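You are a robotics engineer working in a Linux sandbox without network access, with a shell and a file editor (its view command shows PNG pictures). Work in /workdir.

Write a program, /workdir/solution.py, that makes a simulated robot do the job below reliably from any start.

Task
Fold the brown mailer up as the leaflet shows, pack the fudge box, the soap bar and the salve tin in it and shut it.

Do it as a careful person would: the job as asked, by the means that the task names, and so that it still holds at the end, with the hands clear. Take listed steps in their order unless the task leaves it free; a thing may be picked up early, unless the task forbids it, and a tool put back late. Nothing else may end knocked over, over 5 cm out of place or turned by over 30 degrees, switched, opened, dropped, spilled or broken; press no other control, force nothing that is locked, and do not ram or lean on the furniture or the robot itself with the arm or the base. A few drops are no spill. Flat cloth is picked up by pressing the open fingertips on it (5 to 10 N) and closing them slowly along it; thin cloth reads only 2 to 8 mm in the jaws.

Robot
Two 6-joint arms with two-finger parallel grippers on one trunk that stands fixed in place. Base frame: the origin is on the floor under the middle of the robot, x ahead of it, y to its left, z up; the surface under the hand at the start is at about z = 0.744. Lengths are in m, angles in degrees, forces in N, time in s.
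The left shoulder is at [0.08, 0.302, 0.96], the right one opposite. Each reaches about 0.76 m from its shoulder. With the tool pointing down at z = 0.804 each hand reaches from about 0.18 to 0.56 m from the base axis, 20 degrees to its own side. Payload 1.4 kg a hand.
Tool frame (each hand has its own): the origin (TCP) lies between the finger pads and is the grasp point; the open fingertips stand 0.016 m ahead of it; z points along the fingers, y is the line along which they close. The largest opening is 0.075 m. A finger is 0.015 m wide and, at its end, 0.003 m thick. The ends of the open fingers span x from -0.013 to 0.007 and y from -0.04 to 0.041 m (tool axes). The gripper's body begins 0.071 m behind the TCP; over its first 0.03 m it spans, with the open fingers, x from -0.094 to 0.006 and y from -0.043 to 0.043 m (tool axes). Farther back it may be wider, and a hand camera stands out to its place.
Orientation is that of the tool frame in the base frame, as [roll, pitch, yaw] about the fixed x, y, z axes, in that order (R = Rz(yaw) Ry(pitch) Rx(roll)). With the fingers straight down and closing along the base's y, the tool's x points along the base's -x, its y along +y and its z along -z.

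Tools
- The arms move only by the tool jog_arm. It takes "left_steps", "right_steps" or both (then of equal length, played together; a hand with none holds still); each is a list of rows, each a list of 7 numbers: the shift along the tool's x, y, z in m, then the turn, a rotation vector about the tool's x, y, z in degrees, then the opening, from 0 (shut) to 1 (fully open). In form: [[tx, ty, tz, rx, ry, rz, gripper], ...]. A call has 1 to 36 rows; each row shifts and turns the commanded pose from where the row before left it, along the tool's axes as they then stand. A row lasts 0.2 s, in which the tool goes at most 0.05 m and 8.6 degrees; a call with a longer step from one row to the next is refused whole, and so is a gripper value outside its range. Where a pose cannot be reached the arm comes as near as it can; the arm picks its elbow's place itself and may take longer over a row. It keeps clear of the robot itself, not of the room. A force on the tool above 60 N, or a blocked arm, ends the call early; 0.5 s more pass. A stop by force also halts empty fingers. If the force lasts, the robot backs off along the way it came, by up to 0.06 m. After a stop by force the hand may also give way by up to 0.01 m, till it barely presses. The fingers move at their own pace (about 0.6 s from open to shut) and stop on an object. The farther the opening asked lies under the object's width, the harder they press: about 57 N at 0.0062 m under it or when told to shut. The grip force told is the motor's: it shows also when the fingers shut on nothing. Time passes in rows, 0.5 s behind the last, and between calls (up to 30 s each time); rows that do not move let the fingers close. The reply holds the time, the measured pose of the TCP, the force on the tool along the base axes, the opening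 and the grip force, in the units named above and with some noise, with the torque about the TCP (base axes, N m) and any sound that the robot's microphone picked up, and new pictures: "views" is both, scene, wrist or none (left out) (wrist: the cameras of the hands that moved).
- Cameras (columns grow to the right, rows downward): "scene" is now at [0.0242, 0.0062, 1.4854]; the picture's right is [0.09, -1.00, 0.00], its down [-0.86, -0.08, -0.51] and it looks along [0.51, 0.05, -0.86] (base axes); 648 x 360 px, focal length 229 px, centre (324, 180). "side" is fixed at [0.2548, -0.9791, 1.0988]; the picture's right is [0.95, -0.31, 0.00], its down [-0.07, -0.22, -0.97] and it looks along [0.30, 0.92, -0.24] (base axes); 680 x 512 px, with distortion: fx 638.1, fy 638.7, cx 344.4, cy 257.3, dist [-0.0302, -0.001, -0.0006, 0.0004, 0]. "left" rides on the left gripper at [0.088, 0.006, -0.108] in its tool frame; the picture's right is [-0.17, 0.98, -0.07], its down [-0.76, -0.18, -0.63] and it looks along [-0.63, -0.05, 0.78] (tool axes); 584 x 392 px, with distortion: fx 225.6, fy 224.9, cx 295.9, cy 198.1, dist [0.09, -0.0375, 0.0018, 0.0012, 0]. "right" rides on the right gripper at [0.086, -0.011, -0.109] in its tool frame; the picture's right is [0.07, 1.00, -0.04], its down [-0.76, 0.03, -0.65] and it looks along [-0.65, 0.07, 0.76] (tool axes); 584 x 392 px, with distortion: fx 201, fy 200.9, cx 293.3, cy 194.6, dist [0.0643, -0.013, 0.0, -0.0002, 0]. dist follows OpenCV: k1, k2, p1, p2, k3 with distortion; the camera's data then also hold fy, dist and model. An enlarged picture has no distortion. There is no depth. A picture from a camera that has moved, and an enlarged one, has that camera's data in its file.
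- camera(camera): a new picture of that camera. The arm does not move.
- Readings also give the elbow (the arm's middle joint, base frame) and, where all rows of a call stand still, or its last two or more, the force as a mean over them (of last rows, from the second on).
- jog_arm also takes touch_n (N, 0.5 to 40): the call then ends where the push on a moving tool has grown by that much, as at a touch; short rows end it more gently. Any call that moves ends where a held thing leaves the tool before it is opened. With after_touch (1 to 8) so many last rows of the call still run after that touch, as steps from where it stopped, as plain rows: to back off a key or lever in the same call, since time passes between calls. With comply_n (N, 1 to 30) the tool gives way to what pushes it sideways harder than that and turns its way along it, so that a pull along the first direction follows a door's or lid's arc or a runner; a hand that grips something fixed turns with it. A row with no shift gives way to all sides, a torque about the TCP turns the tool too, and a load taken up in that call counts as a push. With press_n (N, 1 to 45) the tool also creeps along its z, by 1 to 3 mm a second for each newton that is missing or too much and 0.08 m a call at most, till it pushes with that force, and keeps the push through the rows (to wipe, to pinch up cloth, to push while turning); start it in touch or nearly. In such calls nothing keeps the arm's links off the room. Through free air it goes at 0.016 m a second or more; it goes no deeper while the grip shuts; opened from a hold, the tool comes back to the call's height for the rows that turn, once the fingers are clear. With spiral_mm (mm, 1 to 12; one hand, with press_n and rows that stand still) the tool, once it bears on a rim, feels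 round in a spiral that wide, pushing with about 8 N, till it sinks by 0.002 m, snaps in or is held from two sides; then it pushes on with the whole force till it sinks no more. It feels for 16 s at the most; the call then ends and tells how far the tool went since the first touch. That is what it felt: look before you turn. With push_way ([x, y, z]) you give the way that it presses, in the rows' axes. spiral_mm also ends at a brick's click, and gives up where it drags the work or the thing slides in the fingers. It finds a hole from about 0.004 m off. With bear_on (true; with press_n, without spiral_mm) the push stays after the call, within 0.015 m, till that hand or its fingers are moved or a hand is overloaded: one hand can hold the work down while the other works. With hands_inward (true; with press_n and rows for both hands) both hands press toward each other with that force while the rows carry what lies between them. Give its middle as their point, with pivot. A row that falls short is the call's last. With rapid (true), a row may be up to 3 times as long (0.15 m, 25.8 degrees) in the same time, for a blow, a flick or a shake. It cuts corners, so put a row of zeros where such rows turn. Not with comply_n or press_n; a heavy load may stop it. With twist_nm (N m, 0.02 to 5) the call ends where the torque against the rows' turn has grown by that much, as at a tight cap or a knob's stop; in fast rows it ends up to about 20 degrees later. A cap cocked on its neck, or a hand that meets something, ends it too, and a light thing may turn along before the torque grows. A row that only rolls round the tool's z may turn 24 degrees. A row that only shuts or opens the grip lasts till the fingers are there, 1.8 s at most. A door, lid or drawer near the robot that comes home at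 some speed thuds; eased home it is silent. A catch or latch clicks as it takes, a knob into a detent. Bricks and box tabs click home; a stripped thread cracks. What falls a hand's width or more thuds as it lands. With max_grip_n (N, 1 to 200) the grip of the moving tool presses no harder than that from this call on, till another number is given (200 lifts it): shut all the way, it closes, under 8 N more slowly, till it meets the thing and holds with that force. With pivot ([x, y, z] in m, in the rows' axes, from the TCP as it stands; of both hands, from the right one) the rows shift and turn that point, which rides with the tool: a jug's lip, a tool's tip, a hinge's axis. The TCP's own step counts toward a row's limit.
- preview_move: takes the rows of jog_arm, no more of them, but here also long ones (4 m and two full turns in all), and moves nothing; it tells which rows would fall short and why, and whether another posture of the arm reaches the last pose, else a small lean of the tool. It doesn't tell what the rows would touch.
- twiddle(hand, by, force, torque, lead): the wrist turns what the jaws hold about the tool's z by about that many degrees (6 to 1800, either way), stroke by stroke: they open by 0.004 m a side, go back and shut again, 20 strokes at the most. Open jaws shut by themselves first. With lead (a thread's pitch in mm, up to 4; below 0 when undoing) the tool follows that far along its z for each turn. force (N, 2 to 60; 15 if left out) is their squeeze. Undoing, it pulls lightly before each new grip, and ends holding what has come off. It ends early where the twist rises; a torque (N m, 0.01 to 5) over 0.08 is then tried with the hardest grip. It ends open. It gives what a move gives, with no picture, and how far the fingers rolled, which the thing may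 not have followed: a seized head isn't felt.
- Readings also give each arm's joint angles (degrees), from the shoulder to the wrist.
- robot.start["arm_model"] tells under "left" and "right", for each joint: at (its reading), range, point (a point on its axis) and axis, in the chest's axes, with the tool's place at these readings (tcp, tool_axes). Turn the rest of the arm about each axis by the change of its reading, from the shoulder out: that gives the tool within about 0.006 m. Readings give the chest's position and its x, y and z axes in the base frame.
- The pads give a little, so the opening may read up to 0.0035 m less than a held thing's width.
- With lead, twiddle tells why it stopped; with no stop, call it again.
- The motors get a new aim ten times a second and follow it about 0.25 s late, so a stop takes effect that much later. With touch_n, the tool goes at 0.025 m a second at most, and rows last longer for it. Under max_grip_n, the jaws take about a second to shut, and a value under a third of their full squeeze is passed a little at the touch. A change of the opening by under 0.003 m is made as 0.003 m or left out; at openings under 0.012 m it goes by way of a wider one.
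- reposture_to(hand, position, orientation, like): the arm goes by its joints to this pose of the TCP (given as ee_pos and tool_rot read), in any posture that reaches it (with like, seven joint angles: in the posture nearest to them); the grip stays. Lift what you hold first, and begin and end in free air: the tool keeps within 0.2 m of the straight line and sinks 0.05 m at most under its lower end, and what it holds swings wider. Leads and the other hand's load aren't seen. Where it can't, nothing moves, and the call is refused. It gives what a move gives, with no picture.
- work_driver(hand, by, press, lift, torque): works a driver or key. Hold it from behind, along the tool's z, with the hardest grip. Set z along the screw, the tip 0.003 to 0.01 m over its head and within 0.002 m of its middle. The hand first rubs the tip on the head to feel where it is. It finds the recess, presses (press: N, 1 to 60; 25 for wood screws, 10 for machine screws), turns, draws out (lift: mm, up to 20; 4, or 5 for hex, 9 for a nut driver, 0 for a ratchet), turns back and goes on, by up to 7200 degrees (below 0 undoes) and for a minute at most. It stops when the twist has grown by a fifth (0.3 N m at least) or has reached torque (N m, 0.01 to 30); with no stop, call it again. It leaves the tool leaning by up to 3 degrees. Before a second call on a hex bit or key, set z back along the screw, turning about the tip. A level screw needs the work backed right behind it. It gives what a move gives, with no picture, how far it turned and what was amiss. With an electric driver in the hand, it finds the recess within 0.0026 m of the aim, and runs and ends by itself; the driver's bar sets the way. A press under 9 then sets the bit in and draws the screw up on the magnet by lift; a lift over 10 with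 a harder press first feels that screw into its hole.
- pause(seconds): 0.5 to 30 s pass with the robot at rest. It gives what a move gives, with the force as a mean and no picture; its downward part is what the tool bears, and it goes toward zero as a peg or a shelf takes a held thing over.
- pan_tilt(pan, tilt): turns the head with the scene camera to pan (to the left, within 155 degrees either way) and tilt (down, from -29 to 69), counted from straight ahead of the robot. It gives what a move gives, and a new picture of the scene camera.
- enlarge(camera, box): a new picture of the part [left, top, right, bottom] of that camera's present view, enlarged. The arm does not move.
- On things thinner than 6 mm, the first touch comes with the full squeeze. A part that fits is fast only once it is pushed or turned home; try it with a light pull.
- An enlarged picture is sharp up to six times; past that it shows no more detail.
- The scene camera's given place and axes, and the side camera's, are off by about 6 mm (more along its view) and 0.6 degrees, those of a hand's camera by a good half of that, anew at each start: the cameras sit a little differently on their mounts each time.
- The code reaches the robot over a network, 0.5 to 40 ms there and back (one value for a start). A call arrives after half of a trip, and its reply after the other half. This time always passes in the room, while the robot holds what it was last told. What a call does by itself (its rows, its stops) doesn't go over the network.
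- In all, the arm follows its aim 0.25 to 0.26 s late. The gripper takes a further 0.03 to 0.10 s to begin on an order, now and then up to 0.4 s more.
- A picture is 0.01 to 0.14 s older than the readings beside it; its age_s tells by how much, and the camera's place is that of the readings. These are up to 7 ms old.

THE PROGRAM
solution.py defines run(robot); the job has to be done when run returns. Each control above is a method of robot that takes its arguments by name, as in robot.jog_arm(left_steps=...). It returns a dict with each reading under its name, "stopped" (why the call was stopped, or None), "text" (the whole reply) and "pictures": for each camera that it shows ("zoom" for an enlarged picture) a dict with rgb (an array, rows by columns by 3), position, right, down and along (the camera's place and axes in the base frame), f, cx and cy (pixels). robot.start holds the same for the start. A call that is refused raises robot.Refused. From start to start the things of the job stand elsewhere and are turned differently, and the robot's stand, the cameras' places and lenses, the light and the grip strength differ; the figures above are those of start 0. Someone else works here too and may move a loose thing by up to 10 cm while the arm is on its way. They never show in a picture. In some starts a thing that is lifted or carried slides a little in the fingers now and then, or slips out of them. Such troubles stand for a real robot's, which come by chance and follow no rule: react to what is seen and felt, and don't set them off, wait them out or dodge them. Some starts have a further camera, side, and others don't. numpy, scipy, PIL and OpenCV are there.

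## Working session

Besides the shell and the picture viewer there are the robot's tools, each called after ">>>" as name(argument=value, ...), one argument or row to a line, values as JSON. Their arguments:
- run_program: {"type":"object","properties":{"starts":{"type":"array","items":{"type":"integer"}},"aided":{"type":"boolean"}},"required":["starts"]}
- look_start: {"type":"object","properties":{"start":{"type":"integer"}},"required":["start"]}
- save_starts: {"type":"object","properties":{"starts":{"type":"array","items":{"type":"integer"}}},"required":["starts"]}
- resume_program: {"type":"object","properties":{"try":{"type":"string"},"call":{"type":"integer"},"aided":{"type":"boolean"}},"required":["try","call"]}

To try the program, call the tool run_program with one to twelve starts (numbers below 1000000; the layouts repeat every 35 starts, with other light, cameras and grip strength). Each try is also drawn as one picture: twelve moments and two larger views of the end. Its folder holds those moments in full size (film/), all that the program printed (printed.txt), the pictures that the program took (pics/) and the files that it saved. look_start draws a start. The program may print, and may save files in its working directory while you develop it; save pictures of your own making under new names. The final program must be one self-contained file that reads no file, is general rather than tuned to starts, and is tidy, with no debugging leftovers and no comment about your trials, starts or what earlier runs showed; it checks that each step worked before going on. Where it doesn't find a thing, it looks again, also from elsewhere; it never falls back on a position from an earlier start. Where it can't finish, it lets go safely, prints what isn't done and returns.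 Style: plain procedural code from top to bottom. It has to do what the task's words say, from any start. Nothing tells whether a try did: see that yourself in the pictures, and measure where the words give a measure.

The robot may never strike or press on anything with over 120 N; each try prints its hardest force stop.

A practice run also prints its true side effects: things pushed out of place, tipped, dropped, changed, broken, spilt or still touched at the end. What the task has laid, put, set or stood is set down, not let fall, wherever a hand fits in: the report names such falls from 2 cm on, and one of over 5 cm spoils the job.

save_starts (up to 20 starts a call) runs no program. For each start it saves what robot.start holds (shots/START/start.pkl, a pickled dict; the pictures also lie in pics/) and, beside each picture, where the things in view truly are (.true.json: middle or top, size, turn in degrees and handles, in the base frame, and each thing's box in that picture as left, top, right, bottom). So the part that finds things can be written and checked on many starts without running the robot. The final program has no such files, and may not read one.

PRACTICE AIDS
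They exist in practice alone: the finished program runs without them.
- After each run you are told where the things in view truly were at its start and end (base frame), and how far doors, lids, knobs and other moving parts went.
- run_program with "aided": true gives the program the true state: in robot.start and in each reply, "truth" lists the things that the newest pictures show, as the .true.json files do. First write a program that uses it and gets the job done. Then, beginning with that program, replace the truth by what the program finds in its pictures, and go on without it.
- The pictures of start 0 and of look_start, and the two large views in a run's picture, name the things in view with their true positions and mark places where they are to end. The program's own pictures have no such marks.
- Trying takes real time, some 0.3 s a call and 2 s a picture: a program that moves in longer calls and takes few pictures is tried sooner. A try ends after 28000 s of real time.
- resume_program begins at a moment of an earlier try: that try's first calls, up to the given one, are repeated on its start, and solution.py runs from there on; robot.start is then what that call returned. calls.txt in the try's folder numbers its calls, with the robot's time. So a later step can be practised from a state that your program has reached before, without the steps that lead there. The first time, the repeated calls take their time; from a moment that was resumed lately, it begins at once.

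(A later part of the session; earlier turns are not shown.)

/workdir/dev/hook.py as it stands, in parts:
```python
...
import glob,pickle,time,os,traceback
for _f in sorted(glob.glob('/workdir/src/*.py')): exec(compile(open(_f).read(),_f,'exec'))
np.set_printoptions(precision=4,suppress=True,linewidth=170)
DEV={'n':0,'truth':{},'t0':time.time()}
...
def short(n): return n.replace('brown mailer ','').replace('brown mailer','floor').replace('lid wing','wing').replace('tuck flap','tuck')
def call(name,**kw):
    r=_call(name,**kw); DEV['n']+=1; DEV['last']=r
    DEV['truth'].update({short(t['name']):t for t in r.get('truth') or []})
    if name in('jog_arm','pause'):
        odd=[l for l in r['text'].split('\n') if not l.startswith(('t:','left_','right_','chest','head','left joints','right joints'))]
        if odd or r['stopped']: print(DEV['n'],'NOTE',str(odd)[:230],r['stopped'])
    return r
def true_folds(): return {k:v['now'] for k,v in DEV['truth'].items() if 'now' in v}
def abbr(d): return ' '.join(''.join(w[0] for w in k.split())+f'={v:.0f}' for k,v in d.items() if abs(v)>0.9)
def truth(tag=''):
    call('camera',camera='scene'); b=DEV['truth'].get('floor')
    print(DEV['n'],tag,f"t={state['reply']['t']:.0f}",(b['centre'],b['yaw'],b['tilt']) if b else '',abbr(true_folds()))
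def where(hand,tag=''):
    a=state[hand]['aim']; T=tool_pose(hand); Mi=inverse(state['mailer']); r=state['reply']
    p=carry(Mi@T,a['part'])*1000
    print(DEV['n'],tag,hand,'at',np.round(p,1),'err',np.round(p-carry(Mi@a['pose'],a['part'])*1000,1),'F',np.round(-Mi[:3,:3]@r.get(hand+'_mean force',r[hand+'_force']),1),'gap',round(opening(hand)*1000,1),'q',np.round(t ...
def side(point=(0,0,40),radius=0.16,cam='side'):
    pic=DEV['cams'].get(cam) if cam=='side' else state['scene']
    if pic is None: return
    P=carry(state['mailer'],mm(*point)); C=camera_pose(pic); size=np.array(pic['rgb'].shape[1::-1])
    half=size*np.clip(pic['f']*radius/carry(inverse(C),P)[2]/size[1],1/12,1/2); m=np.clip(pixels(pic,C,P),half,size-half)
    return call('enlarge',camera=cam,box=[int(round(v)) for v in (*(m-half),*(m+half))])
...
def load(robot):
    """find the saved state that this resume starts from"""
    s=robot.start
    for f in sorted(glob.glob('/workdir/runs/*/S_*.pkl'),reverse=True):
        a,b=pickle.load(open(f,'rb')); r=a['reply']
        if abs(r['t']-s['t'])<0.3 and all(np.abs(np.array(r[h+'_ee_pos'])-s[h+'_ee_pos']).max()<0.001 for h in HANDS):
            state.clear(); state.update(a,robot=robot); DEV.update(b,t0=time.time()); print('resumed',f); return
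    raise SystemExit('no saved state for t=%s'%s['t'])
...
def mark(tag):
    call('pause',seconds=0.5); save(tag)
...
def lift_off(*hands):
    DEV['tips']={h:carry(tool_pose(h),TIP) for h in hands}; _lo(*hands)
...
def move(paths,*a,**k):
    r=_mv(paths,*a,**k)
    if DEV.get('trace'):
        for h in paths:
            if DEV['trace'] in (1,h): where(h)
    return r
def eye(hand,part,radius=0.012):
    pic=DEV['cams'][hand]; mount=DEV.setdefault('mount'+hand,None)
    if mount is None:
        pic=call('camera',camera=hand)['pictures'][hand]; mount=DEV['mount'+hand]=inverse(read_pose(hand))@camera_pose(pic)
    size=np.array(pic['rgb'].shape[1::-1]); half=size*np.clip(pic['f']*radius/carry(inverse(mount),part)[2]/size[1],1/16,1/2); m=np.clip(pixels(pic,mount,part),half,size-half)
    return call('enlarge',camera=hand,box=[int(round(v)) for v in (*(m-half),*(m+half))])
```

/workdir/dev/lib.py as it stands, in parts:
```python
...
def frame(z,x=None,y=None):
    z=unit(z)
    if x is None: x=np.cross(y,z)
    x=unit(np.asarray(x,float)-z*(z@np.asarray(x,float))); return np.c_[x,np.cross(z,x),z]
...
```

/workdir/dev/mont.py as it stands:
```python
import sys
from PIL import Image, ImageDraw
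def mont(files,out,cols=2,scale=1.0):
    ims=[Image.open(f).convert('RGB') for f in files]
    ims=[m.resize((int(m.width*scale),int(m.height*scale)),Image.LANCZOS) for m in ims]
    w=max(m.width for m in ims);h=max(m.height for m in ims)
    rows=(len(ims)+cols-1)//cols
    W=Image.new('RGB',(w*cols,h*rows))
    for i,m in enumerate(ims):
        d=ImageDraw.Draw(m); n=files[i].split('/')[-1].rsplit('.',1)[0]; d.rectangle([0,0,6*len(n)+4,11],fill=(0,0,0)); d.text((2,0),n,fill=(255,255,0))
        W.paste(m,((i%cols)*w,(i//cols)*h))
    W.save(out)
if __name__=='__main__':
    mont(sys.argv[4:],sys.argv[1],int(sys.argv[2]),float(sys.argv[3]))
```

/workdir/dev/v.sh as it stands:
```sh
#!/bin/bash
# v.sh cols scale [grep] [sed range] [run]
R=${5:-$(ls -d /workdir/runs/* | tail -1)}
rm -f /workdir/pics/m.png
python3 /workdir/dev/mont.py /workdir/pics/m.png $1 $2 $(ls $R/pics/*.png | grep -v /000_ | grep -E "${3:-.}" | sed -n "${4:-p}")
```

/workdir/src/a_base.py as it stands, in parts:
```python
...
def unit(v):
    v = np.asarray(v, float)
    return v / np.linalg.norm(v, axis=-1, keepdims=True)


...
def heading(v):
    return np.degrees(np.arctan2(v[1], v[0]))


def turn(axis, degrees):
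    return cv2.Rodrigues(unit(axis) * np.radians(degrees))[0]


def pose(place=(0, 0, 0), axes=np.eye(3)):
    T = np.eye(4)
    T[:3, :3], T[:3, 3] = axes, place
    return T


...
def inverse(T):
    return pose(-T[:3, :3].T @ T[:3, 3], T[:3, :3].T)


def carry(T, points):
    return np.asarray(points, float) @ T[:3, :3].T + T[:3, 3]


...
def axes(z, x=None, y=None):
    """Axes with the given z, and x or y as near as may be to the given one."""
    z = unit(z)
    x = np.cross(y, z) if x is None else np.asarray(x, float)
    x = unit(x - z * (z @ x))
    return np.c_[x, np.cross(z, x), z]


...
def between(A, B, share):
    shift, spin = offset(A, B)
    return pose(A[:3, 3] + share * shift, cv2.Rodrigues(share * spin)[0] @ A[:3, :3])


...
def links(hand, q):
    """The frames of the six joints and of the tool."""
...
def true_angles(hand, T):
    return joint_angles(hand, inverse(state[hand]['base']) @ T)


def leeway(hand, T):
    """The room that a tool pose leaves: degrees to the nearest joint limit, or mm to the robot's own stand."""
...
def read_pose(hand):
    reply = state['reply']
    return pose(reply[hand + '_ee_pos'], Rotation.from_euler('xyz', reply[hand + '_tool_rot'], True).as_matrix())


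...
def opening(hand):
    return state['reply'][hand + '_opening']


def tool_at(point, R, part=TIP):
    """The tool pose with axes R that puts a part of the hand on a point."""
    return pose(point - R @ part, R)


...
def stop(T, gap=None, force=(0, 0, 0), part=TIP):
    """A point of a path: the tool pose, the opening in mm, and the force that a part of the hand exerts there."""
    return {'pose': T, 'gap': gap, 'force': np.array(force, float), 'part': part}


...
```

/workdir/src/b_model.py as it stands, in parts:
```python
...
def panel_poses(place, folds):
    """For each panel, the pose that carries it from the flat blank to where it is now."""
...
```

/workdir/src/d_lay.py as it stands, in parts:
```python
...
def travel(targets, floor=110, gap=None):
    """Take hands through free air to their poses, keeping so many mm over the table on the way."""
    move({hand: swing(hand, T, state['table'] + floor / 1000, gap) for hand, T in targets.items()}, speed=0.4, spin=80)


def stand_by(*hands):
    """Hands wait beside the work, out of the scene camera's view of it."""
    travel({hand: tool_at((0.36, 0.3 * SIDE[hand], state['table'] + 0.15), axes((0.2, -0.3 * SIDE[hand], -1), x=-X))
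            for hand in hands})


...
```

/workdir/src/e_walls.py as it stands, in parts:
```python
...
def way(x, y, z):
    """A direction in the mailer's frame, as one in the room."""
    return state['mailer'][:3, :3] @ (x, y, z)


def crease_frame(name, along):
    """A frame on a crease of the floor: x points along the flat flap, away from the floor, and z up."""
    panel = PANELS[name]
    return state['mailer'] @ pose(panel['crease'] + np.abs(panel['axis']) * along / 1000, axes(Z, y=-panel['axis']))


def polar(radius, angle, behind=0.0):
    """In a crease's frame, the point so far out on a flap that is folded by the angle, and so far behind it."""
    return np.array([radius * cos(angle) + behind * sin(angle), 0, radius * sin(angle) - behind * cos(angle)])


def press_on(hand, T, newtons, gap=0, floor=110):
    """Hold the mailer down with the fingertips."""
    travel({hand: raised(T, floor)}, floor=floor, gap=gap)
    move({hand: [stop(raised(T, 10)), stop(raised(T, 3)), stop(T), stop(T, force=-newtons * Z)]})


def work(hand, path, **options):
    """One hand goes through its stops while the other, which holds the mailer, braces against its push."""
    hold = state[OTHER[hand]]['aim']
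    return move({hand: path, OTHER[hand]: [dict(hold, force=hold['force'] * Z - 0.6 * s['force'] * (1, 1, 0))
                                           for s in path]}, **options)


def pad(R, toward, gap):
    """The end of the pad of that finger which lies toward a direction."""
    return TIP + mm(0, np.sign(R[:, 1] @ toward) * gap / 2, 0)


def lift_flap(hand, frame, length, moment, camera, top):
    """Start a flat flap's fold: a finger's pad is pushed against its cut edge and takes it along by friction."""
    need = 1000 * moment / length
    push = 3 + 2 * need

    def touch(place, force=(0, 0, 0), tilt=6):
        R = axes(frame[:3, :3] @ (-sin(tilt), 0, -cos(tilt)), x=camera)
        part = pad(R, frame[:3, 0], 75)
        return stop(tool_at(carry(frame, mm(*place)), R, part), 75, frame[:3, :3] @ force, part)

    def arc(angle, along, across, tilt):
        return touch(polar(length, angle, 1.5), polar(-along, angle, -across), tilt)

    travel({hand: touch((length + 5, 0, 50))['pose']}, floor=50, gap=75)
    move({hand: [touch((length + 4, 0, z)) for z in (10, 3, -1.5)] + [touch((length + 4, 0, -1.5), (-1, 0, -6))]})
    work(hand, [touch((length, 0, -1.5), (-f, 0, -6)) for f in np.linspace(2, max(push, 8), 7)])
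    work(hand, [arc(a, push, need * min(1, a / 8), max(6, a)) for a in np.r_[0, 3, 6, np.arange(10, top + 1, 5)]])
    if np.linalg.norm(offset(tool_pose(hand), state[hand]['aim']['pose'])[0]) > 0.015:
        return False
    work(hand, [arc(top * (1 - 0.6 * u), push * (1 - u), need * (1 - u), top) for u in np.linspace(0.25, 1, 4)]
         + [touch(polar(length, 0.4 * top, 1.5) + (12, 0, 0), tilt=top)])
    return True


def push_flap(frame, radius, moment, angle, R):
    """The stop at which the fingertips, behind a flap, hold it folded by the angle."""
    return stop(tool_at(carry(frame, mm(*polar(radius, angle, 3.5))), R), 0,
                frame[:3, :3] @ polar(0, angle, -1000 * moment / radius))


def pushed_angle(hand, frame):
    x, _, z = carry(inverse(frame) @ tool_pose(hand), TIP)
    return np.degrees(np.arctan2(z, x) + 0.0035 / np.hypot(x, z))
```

View /workdir/pics/m.png

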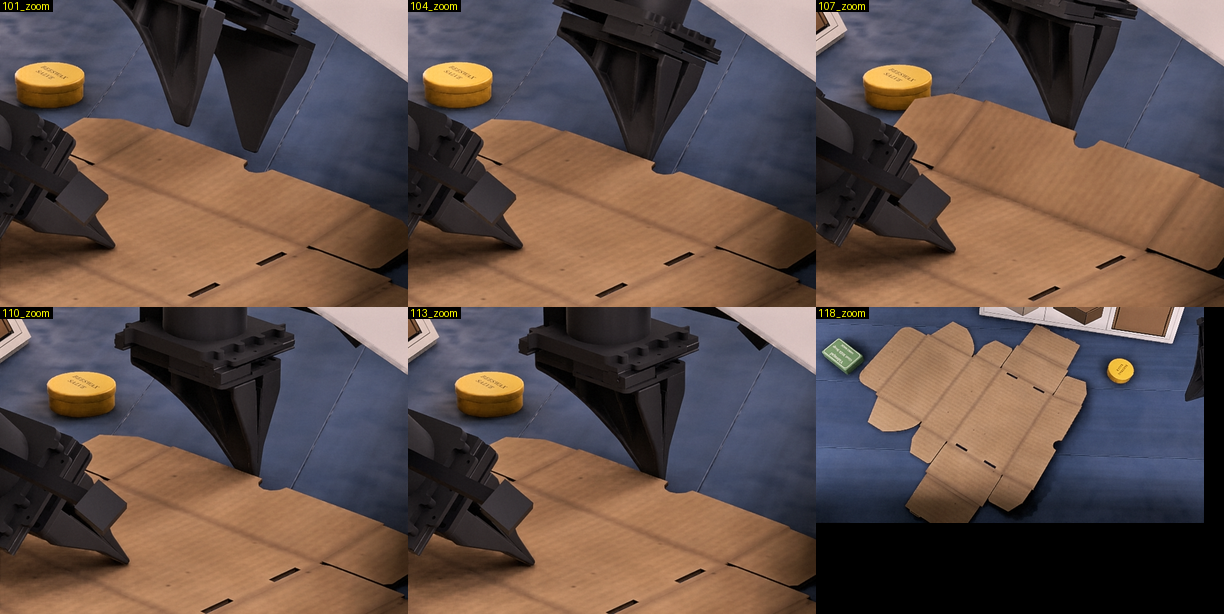

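```bash
cd /workdir
python3 - <<'EOF'
s=open('src/e_walls.py').read()
s=s.replace("max(6, a))","np.clip(a, 6, 30))").replace("top * (1 - 0.6 * u), push * (1 - u), need * (1 - u), top)","top * (1 - 0.45 * u), push * (1 - u), need * (1 - u), min(top, 30))").replace("polar(length, 0.4 * top, 1.5) + (12, 0, 0), tilt=top)","polar(length, 0.55 * top, 1.5) + (15, 0, 0), tilt=min(top, 30))")
a=s.index('def push_flap'); b=s.index('def pushed_angle')
s=s[:a]+'''def push_flap(frame, length, depth, moment, angle, tilt, camera):
    """The stop at which shut fingers, reaching so deep behind a flap's edge, hold it folded by the angle."""
    R = axes(frame[:3, :3] @ (-sin(tilt), 0, -cos(tilt)), x=camera)
    up = depth if angle + tilt < 98 else 0
    part = pad(R, -frame[:3, 0], 4 + 0.3 * up) - mm(0, 0, up)
    radius = length - depth + up
    need = 1000 * moment / radius
    return stop(tool_at(carry(frame, mm(*polar(radius, angle, 1.5))), R, part), 0,
                frame[:3, :3] @ polar(-need * np.tan(np.radians(max(0, 85 - angle - tilt))), angle, -need), part)


'''+s[b:]
open('src/e_walls.py','w').write(s)
EOF
cat > solution.py <<'EOF'
exec(open('/workdir/dev/hook.py').read())
def run(robot):
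    load(robot); DEV['trace']='right'
    h='right'; F=crease_frame('front wall',30); cam=way(-1,0,0)
    ok=lift_flap(h,F,64.6,0.22,cam,45); truth(); side((0,-80,30),0.08)
    if not ok: return
    P=lambda a,m=0.22,L=64.6:push_flap(F,L,14,m,a,np.interp(a,(90,150),(30,15)),cam)
    move({h:[P(35,0,85),P(14,0,76),P(16,0)]}); truth(); side((0,-80,30),0.08)
    work(h,[P(a,0.22*min(1,a/35)) for a in range(20,91,7)]); truth(f'{pushed_angle(h,F):.0f}'); side((0,-50,40),0.1)
    work(h,[P(a) for a in range(95,146,7)]); truth(f'{pushed_angle(h,F):.0f}'); side((0,-50,40),0.1)
    work(h,[P(150)],wait=1); truth(f'{pushed_angle(h,F):.0f}'); side((0,-50,40),0.1)
    work(h,[P(a,0) for a in range(145,59,-10)]); DEV['trace']=0; lift_off('left','right'); stand_by('left','right'); truth('rest'); side((0,0,30),0.2,'scene')
    mark('front')
EOF
```

```text
(no output)
```

>>> resume_program(
  try="025_start8",
  call=73,
  aided=true,
)

```text
start 8: the program ran to its end; ended at 134 s after 25 calls; force stops 0; side effects: none; picture: runs/035_start8/film.png
truly, at the start (base frame, m): brown mailer middle [0.368, 0.042, 0.74], turned 1.0 degrees; fudge box middle [0.269, 0.498, 0.75], turned 164.0 degrees; brown mailer inside top [0.368, 0.046, 0.742], turned 1.0 degrees; soap bar middle [0.511, 0.309, 0.749], turned 45.0 degrees; salve tin middle [0.492, -0.259, 0.748], turned 139.0 degrees; brown mailer left front ear middle [0.248, -0.05, 0.74], turned to -0.0 degrees (shut 90.0, open 0.0); brown mailer left outer wall middle [0.237, 0.04, 0.74], turned to -0.0 degrees (shut 90.0, open 0.0); brown mailer front wall middle [0.369, -0.049, 0.74], turned to 0.0 degrees (shut 90.0, open 0.0); brown mailer left wall top middle [0.201, 0.039, 0.74], turned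 to -0.0 degrees (shut 90.0, open 0.0); brown mailer left inner wall middle [0.166, 0.038, 0.74], turned to -0.0 degrees (shut 90.0, open 0.0); brown mailer left back ear middle [0.245, 0.13, 0.74], turned to 0.0 degrees (shut 90.0, open 0.0); brown mailer lid middle [0.364, 0.223, 0.74], turned to -0.0 degrees (shut 90.0, open 0.0); brown mailer back wall middle [0.366, 0.134, 0.74], turned to -0.0 degrees (shut 90.0, open 0.0); brown mailer left lid wing middle [0.253, 0.222, 0.74], turned to 0.0 degrees (shut 90.0, open 0.0); brown mailer tuck flap middle [0.363, 0.31, 0.74], turned to -0.0 degrees (shut 90.0, open 0.0); brown mailer right front ear middle [0.491, -0.046, 0.74], turned to -0.0 degrees (shut 90.0, open 0.0)
truly, at the end (base frame, m): brown mailer middle [0.38, -0.033, 0.74], turned -31.0 degrees; fudge box middle [0.269, 0.498, 0.75], turned 164.0 degrees; brown mailer inside top [0.382, -0.03, 0.742], turned -31.0 degrees; soap bar middle [0.525, 0.309, 0.749], turned 51.0 degrees; salve tin middle [0.492, -0.259, 0.748], turned 139.0 degrees; brown mailer left lid wing middle [0.38, 0.18, 0.74], turned to 0.1 degrees (shut 90.0, open 0.0); brown mailer right front ear middle [0.449, -0.154, 0.771], turned to -0.9 degrees (shut 90.0, open 0.0); brown mailer left back ear middle [0.324, 0.107, 0.74], turned to 0.1 degrees (shut 90.0, open 0.0); brown mailer tuck flap middle [0.52, 0.195, 0.74], turned to -0.0 degrees (shut 90.0, open 0.0); brown mailer front wall middle [0.345, -0.09, 0.772], turned to 76.5 degrees (shut 90.0, open 0.0); brown mailer lid middle [0.475, 0.121, 0.74], turned to -0.0 degrees (shut 90.0, open 0.0); brown mailer right outer wall middle [0.492, -0.102, 0.74], turned to 0.0 degrees (shut 90.0, open 0.0); brown mailer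 right wall top middle [0.522, -0.121, 0.74], turned to -0.0 degrees (shut 90.0, open 0.0); brown mailer back wall middle [0.428, 0.045, 0.74], turned to 0.0 degrees (shut 90.0, open 0.0); brown mailer left inner wall middle [0.208, 0.072, 0.74], turned to 0.0 degrees (shut 90.0, open 0.0); brown mailer left wall top middle [0.238, 0.054, 0.74], turned to 0.0 degrees (shut 90.0, open 0.0)
truly, parts that move: brown mailer left front ear turns from 90 (shut) to 0 (open) degrees: -0 at the start, -12.1 to -0 on the way, -0.9 at the end; brown mailer left outer wall turns from 90 (shut) to 0 (open) degrees: -0 at the start, -0 to 0.1 on the way, 0 at the end; brown mailer front wall turns from 90 (shut) to 0 (open) degrees: 0 at the start, 0 to 140.7 on the way, 76.5 at the end; brown mailer left wall top turns from 90 (shut) to 0 (open) degrees: -0 at the start, -0 to -0 on the way, 0 at the end; brown mailer left inner wall turns from 90 (shut) to 0 (open) degrees: -0 at the start, -0 to -0 on the way, 0 at the end; brown mailer left back ear turns from 90 (shut) to 0 (open) degrees: 0 at the start, 0 to 0.1 on the way, 0.1 at the end; brown mailer lid turns from 90 (shut) to 0 (open) degrees: -0 at the start, -0 to -0 on the way, -0 at the end; brown mailer back wall turns from 90 (shut) to 0 (open) degrees: -0 at the start, -0 to -0 on the way, 0 at the end
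resumed /workdir/runs/025_start8/S_pre.pkl
74  right at [ 27.6 -92.   55.3] err [-2.4 -0.7 -0.1] F [ 1.8  1.7 -0.9] gap 74.5 q [ 25.  25. 115.  36.  86.  56.]
75  right at [  28.3 -127.2   -0.6] err [-1.7  0.4 -0.6] F [ -0.4   0.6 -10.8] gap 74.5 q [ 25.  33. 118.  25.  86.  56.]
76  right at [  30.4 -120.8   -0. ] err [ 0.4  2.8 -0. ] F [ 1.2 10.3 -9.3] gap 75.0 q [ 25.  33. 117.  25.  86.  57.]
77  right at [  30.5 -110.2   39.9] err [ 0.5 -4.4 -6.2] F [-0.4  7.6  0.3] gap 75.0 q [ 19.  17. 134.   5.  72.  54.]
78  right at [  29.8 -134.2   26.5] err [-0.2 -0.9 -0.6] F [-0.3 -2.2 -0.1] gap 74.5 q [ 15.  17. 139.   2.  70.  51.]
79  t=119 ([0.38, -0.034, 0.74], -32.0, 0) fw=13
81  right at [  28.7 -153.3  -15.8] err [-1.3 -2.8 -0.7] F [ 1.6  4.3 -2.7] gap 0.0 q [ 13.  25. 144. -10.  69.  48.]
82  t=120 ([0.38, -0.033, 0.74], -31.0, 0) fw=12
84  right at [ 28.9 -56.3  55.1] err [-1.1  4.2  3. ] F [ 0.9  4.6 -0.5] gap 0.0 q [ 21.  21. 132.   2.  71.  56.]
85 95 t=123 ([0.38, -0.033, 0.74], -31.0, 0) fw=93
87  right at [ 28.1 -19.8  37.5] err [-1.9 -0.8  5.1] F [ 1.9  7.5 -7.4] gap 0.0 q [ 28.  32. 111.  23.  81.  60.]
88 140 t=125 ([0.38, -0.033, 0.74], -31.0, 0) lfe=-5 fw=138 rfe=-5
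90  right at [ 28.  -17.9  35.1] err [-2.  -1.9  7. ] F [ 0.9  6.2 -8.1] gap 0.0 q [ 29.  34. 109.  25.  82.  60.]
91 144 t=127 ([0.38, -0.033, 0.74], -31.0, 0) lfe=-12 fw=141 rfe=-12
93  right at [ 29.  -83.7  45.4] err [-1.  -1.3 -0.8] F [-1.6 -2.   1.6] gap 0.0 q [ 18.  19. 137.   1.  71.  53.]
96 rest t=133 ([0.38, -0.033, 0.74], -31.0, 0) fw=76
SAVED front at call 98 t=134 real=47
```

```bash
cd /workdir && dev/v.sh 3 0.6 zoom
```

```text
(no output)
```

View /workdir/pics/m.png

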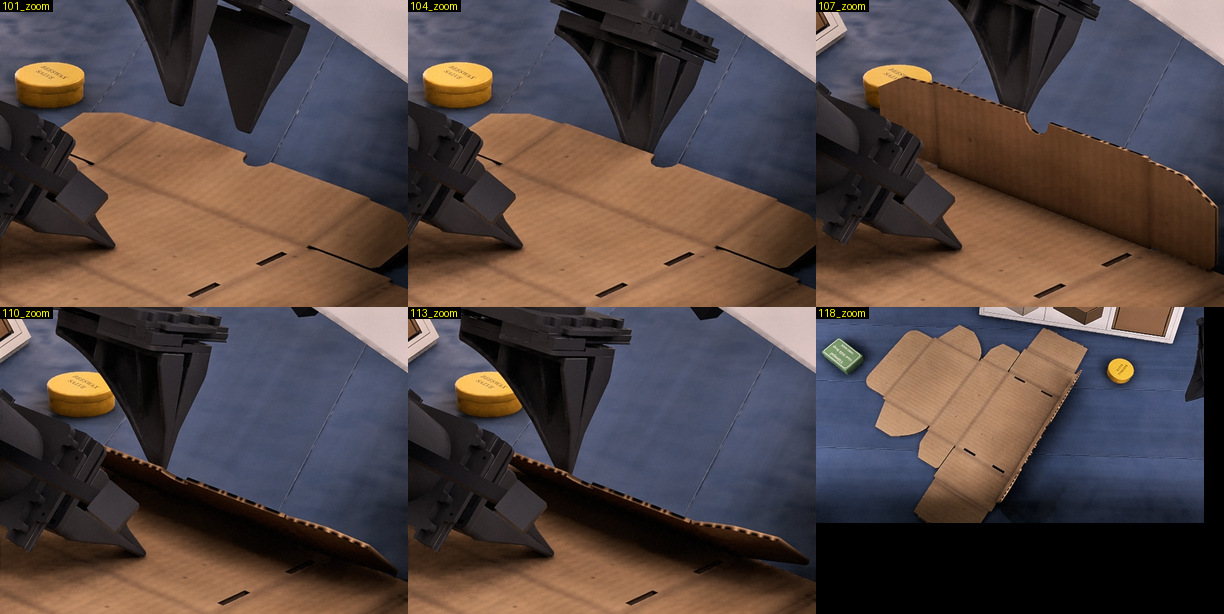

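```bash
cd /workdir && cat > solution.py <<'EOF'
exec(open('/workdir/dev/hook.py').read())
def run(robot):
    load(robot)
    press_on('right',tool_at(on(-10,10,3),axes(way(0.2,0.35,-1),x=way(-1,0,0))),20,floor=90); where('right')
    DEV['trace']='left'
    h='left'; F=crease_frame('back wall',-25); cam=way(-1,0,0); L=237.7
    ok=lift_flap(h,F,L,0.3,cam,30); truth(); side((0,100,60),0.2,'scene')
    if not ok: return
    lift_off('right')
    press_on('right',tool_at(on(205,0,3),axes(way(0,0.5,-1),x=way(0,-1,0))),20,floor=90); where('right')
    P=lambda a,m=0.22,L=L:push_flap(F,L,22,m,a,np.interp(a,(90,150),(30,20)),cam)
    move({h:[P(16,0,L+20),P(6,0,L+15),P(7,0)]}); truth(); mark('b1')
    work(h,[P(a,0.22*min(1,a/30)) for a in range(10,91,5)]); truth(f'{pushed_angle(h,F):.0f}'); side((0,50,100),0.2)
    for b in ((95,130),(135,145),(150,150)):
        work(h,[P(a) for a in range(b[0],b[1]+1,5)]); truth(f'{pushed_angle(h,F):.0f}'); side((0,0,80),0.2)
    call('pause',seconds=5); truth()
    work(h,[P(a,0) for a in range(145,59,-10)]); DEV['trace']=0;  truth('rest'); call('pause',seconds=5); truth('rest'); side((0,0,30),0.25,'scene')
    mark('back')
EOF
```

```text
(no output)
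```

>>> resume_program(
  try="035_start8",
  call=98,
  aided=true,
)

```text
start 8: the program ran to its end; ended at 146 s after 8 calls; force stops 0; side effects: farm box is still touched; picture: runs/036_start8/film.png
truly, at the start (base frame, m): brown mailer middle [0.368, 0.042, 0.74], turned 1.0 degrees; fudge box middle [0.269, 0.498, 0.75], turned 164.0 degrees; brown mailer inside top [0.368, 0.046, 0.742], turned 1.0 degrees; soap bar middle [0.511, 0.309, 0.749], turned 45.0 degrees; salve tin middle [0.492, -0.259, 0.748], turned 139.0 degrees; brown mailer left front ear middle [0.248, -0.05, 0.74], turned to -0.0 degrees (shut 90.0, open 0.0); brown mailer left outer wall middle [0.237, 0.04, 0.74], turned to -0.0 degrees (shut 90.0, open 0.0); brown mailer front wall middle [0.369, -0.049, 0.74], turned to 0.0 degrees (shut 90.0, open 0.0); brown mailer left wall top middle [0.201, 0.039, 0.74], turned to -0.0 degrees (shut 90.0, open 0.0); brown mailer left inner wall middle [0.166, 0.038, 0.74], turned to -0.0 degrees (shut 90.0, open 0.0); brown mailer left back ear middle [0.245, 0.13, 0.74], turned to 0.0 degrees (shut 90.0, open 0.0); brown mailer lid middle [0.364, 0.223, 0.74], turned to -0.0 degrees (shut 90.0, open 0.0); brown mailer back wall middle [0.366, 0.134, 0.74], turned to -0.0 degrees (shut 90.0, open 0.0); brown mailer left lid wing middle [0.253, 0.222, 0.74], turned to 0.0 degrees (shut 90.0, open 0.0); brown mailer tuck flap middle [0.363, 0.31, 0.74], turned to -0.0 degrees (shut 90.0, open 0.0); brown mailer right front ear middle [0.491, -0.046, 0.74], turned to -0.0 degrees (shut 90.0, open 0.0)
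truly, at the end (base frame, m): brown mailer middle [0.38, -0.033, 0.74], turned -31.0 degrees; fudge box middle [0.269, 0.498, 0.75], turned 164.0 degrees; brown mailer inside top [0.382, -0.03, 0.742], turned -31.0 degrees; soap bar middle [0.525, 0.309, 0.749], turned 51.0 degrees; salve tin middle [0.492, -0.259, 0.748], turned 139.0 degrees; brown mailer front wall middle [0.345, -0.09, 0.772], turned to 76.5 degrees (shut 90.0, open 0.0); brown mailer back wall middle [0.428, 0.045, 0.74], turned to -0.0 degrees (shut 90.0, open 0.0); brown mailer tuck flap middle [0.52, 0.195, 0.741], turned to 0.4 degrees (shut 90.0, open 0.0); brown mailer left outer wall middle [0.268, 0.035, 0.74], turned to 0.0 degrees (shut 90.0, open 0.0); brown mailer lid middle [0.475, 0.121, 0.741], turned to 0.2 degrees (shut 90.0, open 0.0); brown mailer left front ear middle [0.242, -0.027, 0.771], turned to -0.9 degrees (shut 90.0, open 0.0); brown mailer left back ear middle [0.324, 0.107, 0.74], turned to 0.1 degrees (shut 90.0, open 0.0); brown mailer right lid wing middle [0.57, 0.064, 0.741], turned to -0.0 degrees (shut 90.0, open 0.0); brown mailer left wall top middle [0.238, 0.054, 0.74], turned to 0.0 degrees (shut 90.0, open 0.0); brown mailer right outer wall middle [0.492, -0.102, 0.74], turned to 0.0 degrees (shut 90.0, open 0.0); brown mailer right front ear middle [0.449, -0.154, 0.771], turned to -0.9 degrees (shut 90.0, open 0.0)
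truly, parts that move: brown mailer left front ear turns from 90 (shut) to 0 (open) degrees: -0 at the start, -12.1 to -0 on the way, -0.9 at the end; brown mailer left outer wall turns from 90 (shut) to 0 (open) degrees: -0 at the start, -0 to 0.1 on the way, 0 at the end; brown mailer front wall turns from 90 (shut) to 0 (open) degrees: 0 at the start, 0 to 140.7 on the way, 76.5 at the end; brown mailer left wall top turns from 90 (shut) to 0 (open) degrees: -0 at the start, -0 to -0 on the way, 0 at the end; brown mailer left inner wall turns from 90 (shut) to 0 (open) degrees: -0 at the start, -0 to -0 on the way, 0 at the end; brown mailer left back ear turns from 90 (shut) to 0 (open) degrees: 0 at the start, 0 to 0.1 on the way, 0.1 at the end; brown mailer lid turns from 90 (shut) to 0 (open) degrees: -0 at the start, -0 to 0.2 on the way, 0.2 at the end; brown mailer back wall turns from 90 (shut) to 0 (open) degrees: -0 at the start, -0 to -0 on the way, -0 at the end
resumed /workdir/runs/035_start8/S_front.pkl
100  right at [-19.3   4.4  -1. ] err [-9.3 -5.6 -4. ] F [  0.6   1.7 -21.8] gap 0.0 q [ 41.  34. 119.   7.  93.  73.]
101  left at [-26.1 261.1  55.4] err [-1.1 -3.3 -0.1] F [7.5 2.6 0.5] gap 75.0 q [ 12.  60.  56.  67.  84. -20.]
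102  left at [-25.4 296.6  -2.3] err [-0.4 -4.1 -2.3] F [ 3.   1.4 -7.8] gap 75.0 q [ 12.  64.  60.  59.  84. -20.]
103  left at [-25.7 290.9  -1.7] err [-0.7 -5.8 -1.7] F [ 1.3 -6.6 -3.6] gap 75.0 q [ 13.  64.  61.  59.  83. -19.]
104  left at [ 30.2 256.8  67.8] err [ 55.2  -8.8 -51.3] F [ 3.2  1.9 -1. ] gap 75.0 q [  9.  78.  18.  88.  57. -27.]
105  t=146 ([0.38, -0.033, 0.74], -31.0, 0) fw=76
```

```bash
cd /workdir && dev/v.sh 3 0.6 zoom
```

```text
(no output)
```

View /workdir/pics/m.png

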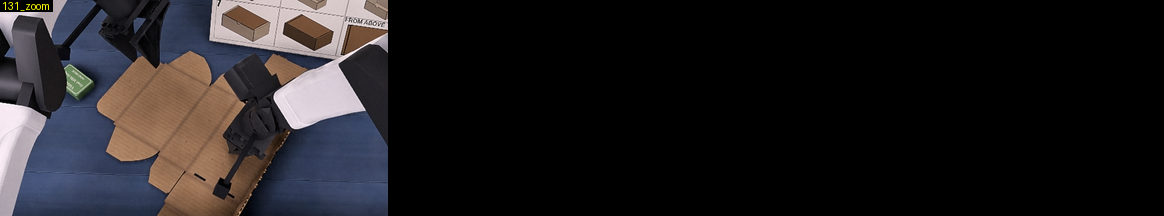

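```bash
cd /workdir && cat > dev/dry.py <<'EOF'
# offline checker: runs the program's moves without a robot; logs leeway and clearances
import glob
for _f in sorted(glob.glob('/workdir/src/*.py')): exec(compile(open(_f).read(),_f,'exec'))
from scipy.spatial import cKDTree
np.set_printoptions(precision=3,suppress=True,linewidth=170)
LOG=[]
def _box(x,y,z,d=8):
    g=[np.linspace(a,b,max(2,int((b-a)/d)+1)) for a,b in (x,y,z)]; P=np.stack(np.meshgrid(*g),-1).reshape(-1,3)
    return P[np.any([(P[:,i]==g[i][0])|(P[:,i]==g[i][-1]) for i in range(3)],0)]
_F=[]
for h in (0,3,6,10,14,18,23,28,34,40,47,54,62,67,73):
    lo=np.interp(h,(0,40,62,73),(-9.5,-47,-95,-100)); t=np.interp(h,(0,28,73),(2.3,6.5,27))
    for x in np.linspace(lo,4,max(3,int((4-lo)/5))):
        for y in (0,t/2,t): _F.append((x,y,16-h))
_F=np.array(_F)
_B=np.r_[_box((-94,6),(-48,48),(-87,-57)),_box((-76,-12),(-32,32),(-200,-87),12),_box((76,112),(-22,22),(-135,-92)),_box((6,80),(-8,8),(-125,-110))]
def cloud(gap): return np.r_[_F+(0,gap/2,0),(_F+(0,gap/2,0))*(1,-1,1),_B]/1000
def arm_cloud(hand,aim):
    fr=links(hand,true_angles(hand,aim['pose'])); return np.array([a[:3,3]*(1-u)+b[:3,3]*u for a,b in ((fr[2],fr[3]),(fr[3],fr[4])) for u in np.linspace(0,1,8)])
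def panel_clear(P,place,folds,skip=()):
    out={}
    for n,T in panel_poses(place,folds).items():
        if n is None or n in skip: continue
        p=carry(inverse(T),P); c=PANELS[n]['outline']; o=unit(np.cross(np.roll(c,-1,0)-c,Z))
        d=np.maximum((p@o.T-(c*o).sum(1)).max(1),0); out[n]=np.hypot(d,np.maximum(np.abs(p[:,2]-0.0015)-0.0015,0)).min()*1000
    return out
_nr=next_row
def next_row(hand,aim):
    r=_nr(hand,aim); LOG.append((hand,aim,state[hand]['order'],state[OTHER[hand]]['aim'],state['mailer'],dict(state['folds']),state.get('tag'))); return r
def call(name,**kw):
    r={'stopped':None,'text':'','t':0}
    for h in HANDS:
        q=true_angles(h,state[h]['aim']['pose']); T=links(h,q-sag(h,q))[-1]
        r.update({h+'_ee_pos':T[:3,3],h+'_tool_rot':Rotation.from_matrix(T[:3,:3]).as_euler('xyz',True),h+'_opening':state[h]['aim']['gap']/1000})
    state['reply']=r; return r
def fresh(x,y,yaw,folds={}):
    state.clear(); LOG.clear(); state.update(table=0.744,mailer=pose((x,y,0.744),turn(Z,yaw)),folds=dict(folds))
    for h in HANDS:
        T=tool_at((0.36,0.3*SIDE[h],0.894),axes((0.2,-0.3*SIDE[h],-1),x=-X))
        state[h]={'base':np.eye(4),'zeros':np.zeros(6),'mount':np.eye(4),'lead':np.zeros(6),'order':T,'aim':stop(T,75)}
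    call('')
def worst():
    return min((min(leeway(h,a['pose']),leeway(h,o)),h,t,tuple(np.round(true_angles(h,o)).astype(int).tolist())) for h,a,o,_,_,_,t in LOG)
def report(skip={}):
    tags=[]
    for e in LOG:
        if (e[6],e[0]) not in tags: tags.append((e[6],e[0]))
    for t,h in tags:
        E=[e for e in LOG if (e[6],e[0])==(t,h)]; hh=[];tb=[];pc={}
        lw=min((min(leeway(h,e[1]['pose']),leeway(h,e[2])),np.round(true_angles(h,e[2])).astype(int).tolist()) for e in E)
        for _,a,o,b,M,fo,_ in E:
            c=cloud(a['gap']); P=carry(a['pose'],c); Q=carry(b['pose'],cloud(b['gap'])); tq=cKDTree(Q); A=arm_cloud(h,a)
            hh.append(1000*min(tq.query(P)[0].min(),tq.query(A)[0].min()-0.04,cKDTree(arm_cloud(OTHER[h],b)).query(A)[0].min()-0.08)); tb.append(1000*(P[c[:,2]<-0.03,2].min()-0.744))
            for n,v in panel_clear(P[c[:,2]<0.005],M,{**fo,**a.get('folds',{})},skip.get(t,())).items(): pc[n]=min(v,pc.get(n,999))
        print(t,h,len(E),'leeway %.0f'%lw[0],lw[1],'hands %.0f table %.0f'%(min(hh),min(tb)),{n:round(v) for n,v in pc.items() if v<12})
EOF
cat > dev/d1.py <<'EOF'
exec(open('/workdir/dev/dry.py').read())
def front():
    state['tag']='front'
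    press_on('left',tool_at(on(0,30,3),axes(way(0,-1,-1),x=way(-1,0,0))),22,floor=50)
    h='right'; F=crease_frame('front wall',30); cam=way(-1,0,0)
    lift_flap(h,F,64.6,0.22,cam,45)
    P=lambda a,m=0.22,L=64.6:push_flap(F,L,14,m,a,np.interp(a,(90,150),(30,15)),cam)
    move({h:[P(35,0,85),P(14,0,76),P(16,0)]}); work(h,[P(a) for a in range(20,151,10)]); lift_off('left','right'); stand_by('left','right')
def back():
    state['tag']='lift'
    press_on('right',tool_at(on(-10,10,3),axes(way(0.2,0.35,-1),x=way(-1,0,0))),20,floor=90)
    h='left'; F=crease_frame('back wall',-25); cam=way(-1,0,0); L=237.7
    lift_flap(h,F,L,0.3,cam,30); lift_off('right'); state['tag']='push'
    press_on('right',tool_at(on(205,0,3),axes(way(0.6,0.3,-1),x=way(0,-1,0))),20,floor=90)
    P=lambda a,m=0.22,L=L:push_flap(F,L,22,m,a,np.interp(a,(90,150),(20,20)),cam)
    move({h:[P(16,0,L+20),P(6,0,L+15),P(7,0)]}); work(h,[P(a) for a in range(10,151,10)])
for x in (0.35,0.38):
  for yaw in (-20,-10,0,10):
    fresh(x,-0.03,yaw); front(); a=worst(); LOG.clear(); back(); print(x,yaw,'%.0f'%a[0],a[1:],'%.0f'%worst()[0],worst()[1:])
EOF
time python3 dev/d1.py
```

```text
0.35 -20 37 ('right', 'front', (-10, 8, 113, 51, 72, -7)) -5 ('right', 'lift', (40, 38, 126, 14, 94, 60))
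0.35 -10 37 ('left', 'front', (-10, 8, 113, 51, 72, -7)) -3 ('right', 'lift', (39, 38, 124, 14, 91, 50))
0.35 0 35 ('left', 'front', (28, 50, 120, 2, 67, 32)) 4 ('right', 'lift', (38, 39, 122, 15, 88, 39))
0.35 10 9 ('left', 'front', (29, 46, 130, -7, 71, 45)) 6 ('left', 'push', (-9, 20, 142, 17, 70, 1))
0.38 -20 34 ('left', 'front', (16, 36, 83, 54, 52, 4)) 6 ('left', 'push', (26, 36, 59, 82, 69, 6))
0.38 -10 37 ('left', 'front', (-10, 8, 113, 51, 72, -7)) 15 ('left', 'push', (31, 30, 69, 73, 71, 22))
0.38 0 36 ('right', 'front', (15, 29, 91, 52, 75, 16)) 22 ('left', 'push', (36, 29, 72, 66, 73, 38))
0.38 10 33 ('right', 'front', (16, 32, 86, 55, 74, 10)) 24 ('left', 'push', (49, 60, 44, 58, 80, 60))
real	0m4.370s
user	0m3.975s
sys	0m0.162s
```

```bash
cd /workdir && cat >> src/e_walls.py <<'EOF'


def shift_mailer(hand, goal):
    """Take the mailer by its standing front wall and slide it to a pose."""
    wall = panel_poses(np.eye(4), state['folds'])['front wall']
    grips = [wall @ tool_at(mm(-SIDE[hand] * 25, -103, 1.5), axes(Y, x=s * X)) for s in (-1, 1)]
    places = [between(state['mailer'], goal, u) for u in np.linspace(0, 1, 10)]
    grip = max(grips, key=lambda T: min(leeway(hand, place @ T) for place in places))
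    back = grip @ pose(mm(0, 0, -50))
    travel({hand: places[0] @ back}, floor=90, gap=30)
    move({hand: [stop(places[0] @ grip), stop(places[0] @ grip, 0)]}, speed=0.1, max_grip_n=15)
    move({hand: [stop(place @ grip) for place in places]}, speed=0.1, spin=30, wait=0.2)
    move({hand: [stop(goal @ grip, 30), stop(goal @ back)]}, speed=0.1, max_grip_n=200)
    state['mailer'] = goal
EOF
cat >> dev/hook.py <<'EOF'
def true_place():
    """mailer pose from the true middles of the flat panels (truth frame)"""
    call('camera',camera='scene'); T=DEV['truth']; fo=true_folds(); P=panel_poses(np.eye(4),fo); seen=[short(t['name']) for t in DEV['last']['truth']]
    a=[];b=[]
    for n in seen:
        if n in PANELS:
            o=PANELS[n]['outline']; c=(o.min(0)+o.max(0))/2
            a.append(carry(P[n],c)); b.append(T[n]['centre'])
    a=np.array(a);b=np.array(b); A=a-a.mean(0);B=b-b.mean(0); yaw=np.degrees(np.arctan2((A[:,0]*B[:,1]-A[:,1]*B[:,0]).sum(),(A[:,:2]*B[:,:2]).sum()))
    R=turn(Z,yaw); return pose(b.mean(0)-R@a.mean(0),R)
def cheat():
    T=true_place()
    if 'world' not in DEV: DEV['world']=state['mailer']@inverse(T)
    M=DEV['world']@T; M[2,3]=state['table']; d=inverse(state['mailer'])@M; state['mailer']=M; state['folds']=true_folds()
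    print(DEV['n'],f"t={state['reply']['t']:.0f} cheat: moved",np.round(d[:2,3]*1000,1),round(heading(d[:,0]),1),abbr(state['folds']))
EOF
cat > solution.py <<'EOF'
exec(open('/workdir/dev/hook.py').read())
def run(robot):
    load(robot); cheat()
    shift_mailer('right',pose((0.39,-0.02,state['table']))); cheat(); mark('A')
    press_on('right',tool_at(on(-10,10,3),axes(way(0.2,0.35,-1),x=way(-1,0,0))),20,floor=90); where('right')
    DEV['trace']='left'
    h='left'; F=crease_frame('back wall',0); cam=way(-1,0,0); L=237.7
    ok=lift_flap(h,F,L,0.3,cam,30); truth(); side((0,100,60),0.2,'scene')
    if not ok: return
    lift_off('right')
    press_on('right',tool_at(on(205,0,3),axes(way(0.6,0.3,-1),x=way(0,-1,0))),20,floor=90); where('right')
    P=lambda a,m=0.22,L=L:push_flap(F,L,22,m,a,20,cam)
    move({h:[P(16,0,L+20),P(6,0,L+15),P(7,0)]}); truth(); mark('b1')
    work(h,[P(a,0.22*min(1,a/30)) for a in range(10,91,5)]); truth(f'{pushed_angle(h,F):.0f}'); side((0,50,100),0.2)
    for b in ((95,130),(135,145),(150,150)):
        work(h,[P(a) for a in range(b[0],b[1]+1,5)]); truth(f'{pushed_angle(h,F):.0f}'); side((0,0,80),0.2)
    call('pause',seconds=5); truth()
    work(h,[P(a,0) for a in range(145,59,-10)]); DEV['trace']=0;  truth('rest'); call('pause',seconds=5); truth('rest'); side((0,0,30),0.25,'scene')
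    mark('back')
EOF
```

```text
(no output)
```

>>> resume_program(
  try="035_start8",
  call=98,
  aided=true,
)

```text
start 8: the program ran to its end; ended at 185 s after 42 calls; force stops 0; side effects: farm box right inner is still touched; picture: runs/037_start8/film.png
truly, at the start (base frame, m): brown mailer middle [0.368, 0.042, 0.74], turned 1.0 degrees; fudge box middle [0.269, 0.498, 0.75], turned 164.0 degrees; brown mailer inside top [0.368, 0.046, 0.742], turned 1.0 degrees; soap bar middle [0.511, 0.309, 0.749], turned 45.0 degrees; salve tin middle [0.492, -0.259, 0.748], turned 139.0 degrees; brown mailer left front ear middle [0.248, -0.05, 0.74], turned to -0.0 degrees (shut 90.0, open 0.0); brown mailer left outer wall middle [0.237, 0.04, 0.74], turned to -0.0 degrees (shut 90.0, open 0.0); brown mailer front wall middle [0.369, -0.049, 0.74], turned to 0.0 degrees (shut 90.0, open 0.0); brown mailer left wall top middle [0.201, 0.039, 0.74], turned to -0.0 degrees (shut 90.0, open 0.0); brown mailer left inner wall middle [0.166, 0.038, 0.74], turned to -0.0 degrees (shut 90.0, open 0.0); brown mailer left back ear middle [0.245, 0.13, 0.74], turned to 0.0 degrees (shut 90.0, open 0.0); brown mailer lid middle [0.364, 0.223, 0.74], turned to -0.0 degrees (shut 90.0, open 0.0); brown mailer back wall middle [0.366, 0.134, 0.74], turned to -0.0 degrees (shut 90.0, open 0.0); brown mailer left lid wing middle [0.253, 0.222, 0.74], turned to 0.0 degrees (shut 90.0, open 0.0); brown mailer tuck flap middle [0.363, 0.31, 0.74], turned to -0.0 degrees (shut 90.0, open 0.0); brown mailer right front ear middle [0.491, -0.046, 0.74], turned to -0.0 degrees (shut 90.0, open 0.0)
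truly, at the end (base frame, m): brown mailer middle [0.389, -0.037, 0.741], turned 0.0 degrees; fudge box middle [0.269, 0.498, 0.75], turned 164.0 degrees; brown mailer inside top [0.389, -0.033, 0.742], turned 0.0 degrees; soap bar middle [0.525, 0.309, 0.749], turned 51.0 degrees; salve tin middle [0.492, -0.259, 0.748], turned 139.0 degrees; brown mailer right inner wall middle [0.592, -0.036, 0.74], turned to 0.3 degrees (shut 90.0, open 0.0); brown mailer right wall top middle [0.556, -0.036, 0.74], turned to 0.1 degrees (shut 90.0, open 0.0); brown mailer right outer wall middle [0.52, -0.036, 0.741], turned to -0.5 degrees (shut 90.0, open 0.0); brown mailer right front ear middle [0.511, -0.103, 0.771], turned to -0.9 degrees (shut 90.0, open 0.0); brown mailer right back ear middle [0.51, 0.054, 0.741], turned to 0.1 degrees (shut 90.0, open 0.0); leaflet middle [0.699, -0.193, 0.872], turned -101.0 degrees; brown mailer right lid wing middle [0.499, 0.145, 0.748], turned to 0.2 degrees (shut 90.0, open 0.0); brown mailer front wall middle [0.39, -0.104, 0.772], turned to 75.7 degrees (shut 90.0, open 0.0); brown mailer back wall middle [0.389, 0.055, 0.741], turned to -0.3 degrees (shut 90.0, open 0.0); brown mailer left front ear middle [0.269, -0.105, 0.771], turned to -0.9 degrees (shut 90.0, open 0.0); brown mailer left outer wall middle [0.258, -0.038, 0.741], turned to -0.0 degrees (shut 90.0, open 0.0)
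truly, parts that move: brown mailer left front ear turns from 90 (shut) to 0 (open) degrees: -0 at the start, -0.9 to -0 on the way, -0.9 at the end; brown mailer left outer wall turns from 90 (shut) to 0 (open) degrees: -0 at the start, -0 to -0 on the way, -0 at the end; brown mailer front wall turns from 90 (shut) to 0 (open) degrees: 0 at the start, 0 to 76.5 on the way, 75.7 at the end; brown mailer left wall top turns from 90 (shut) to 0 (open) degrees: -0 at the start, -0 to -0 on the way, 0 at the end; brown mailer left inner wall turns from 90 (shut) to 0 (open) degrees: -0 at the start, -0 to -0 on the way, 0 at the end; brown mailer left back ear turns from 90 (shut) to 0 (open) degrees: 0 at the start, 0 to 0.1 on the way, 0.1 at the end; brown mailer lid turns from 90 (shut) to 0 (open) degrees: -0 at the start, -0 to 19.4 on the way, 7.2 at the end; brown mailer back wall turns from 90 (shut) to 0 (open) degrees: -0 at the start, -0.3 to 15.5 on the way, -0.3 at the end
.  84.   8.]
110  left at [  0.  292.4  -1.3] err [ 0.  -4.3 -1.3] F [ 1.  -7.8 -5. ] gap 75.0 q [  9.  40. 106.  33.  83.   8.]
111  left at [  0.1 257.6 120.5] err [ 0.1 -8.   1.5] F [-0.3 -3.3 -1.2] gap 75.0 q [ 2. 27. 99. 55. 58.  1.]
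112  left at [  0.  302.2  67.7] err [ 0.  -0.1  0.1] F [ 1.6  1.1 -0.3] gap 75.0 q [ -4.  33. 102.  49.  60.  -5.]
113  t=156 ([0.389, -0.033, 0.74], -1.0, 0) fw=76 l=2
117  right at [193.9   1.1  -7. ] err [-11.1   1.1 -10. ] F [  0.3  -0.9 -20.5] gap 0.0 q [ 33.  60.  77.  12.  92. -62.]
118  left at [  1.9 331.1  -6.1] err [1.9 3.3 0.2] F [-1.  -2.   0.3] gap 0.0 q [ -4.  41. 106.  35.  70.  -4.]
119  t=164 ([0.39, -0.033, 0.74], 0.0, 0) fw=76 l=2
SAVED b1 at call 120 t=165 real=42
121  left at [  0.4  54.2 218.2] err [ 0.4 -6.3  1. ] F [ 3.1 -3.2  1.2] gap 0.0 q [30. 33. 68. 69. 71. 31.]
122 92 t=169 ([0.389, -0.037, 0.741], 0.0, 0) fw=76 l=7
124 NOTE ['left hand out of reach, approached as far as the arm can: row 4 (row 4: the arm would meet the other arm; short by 0.005 m and 0.0 degrees)'] None
124  left at [ -0.8  -5.  209.2] err [0. 0. 0.] F [ 5.  -5.6  1.4] gap 0.0 q [36. 43. 54. 72. 73. 38.]
125 108 t=170 ([0.389, -0.037, 0.741], 0.0, 0) fw=76 l=7
127 NOTE ['left hand out of reach, approached as far as the arm can: row 1 (row 1: the arm would meet the other arm; short by 0.038 m and 0.0 degrees)'] None
127  left at [ -1.3  -5.1 209.4] err [0. 0. 0.] F [ 1.8 -3.4  0.6] gap 0.0 q [37. 42. 54. 72. 73. 38.]
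128 108 t=171 ([0.389, -0.037, 0.741], 0.0, 0) fw=76 l=7
130 NOTE ['left hand out of reach, approached as far as the arm can: row 1 (row 1: the arm would meet the other arm; short by 0.041 m and 0.0 degrees)'] None
130  left at [ -2.3  -6.  209.1] err [0. 0. 0.] F [ 1.1 -4.1  0. ] gap 0.0 q [37. 43. 54. 72. 73. 38.]
131 108 t=172 ([0.389, -0.037, 0.741], 0.0, 0) fw=76 l=7
134  t=177 ([0.389, -0.037, 0.741], 0.0, 0) fw=76 l=7
135 NOTE ['left hand out of reach, approached as far as the arm can: row 1 (row 1: the arm would meet the other arm; short by 0.035 m and 0.0 degrees)', 'the right forearm leant on something, up to 4 N'] None
135  left at [ -2.7  -6.5 208.7] err [0. 0. 0.] F [ 3.9 -5.1 -1.1] gap 0.0 q [37. 43. 54. 72. 73. 38.]
136 rest t=178 ([0.389, -0.037, 0.741], 0.0, 0) fw=76 l=7
137 NOTE ['the right forearm leant on something, up to 4 N'] None
138 rest t=184 ([0.389, -0.037, 0.741], 0.0, 0) fw=76 l=7
140 NOTE ['the right forearm leant on something, up to 4 N'] None
SAVED back at call 140 t=185 real=74
```

```bash
cd /workdir && dev/v.sh 3 0.6 zoom
```

```text
(no output)
```

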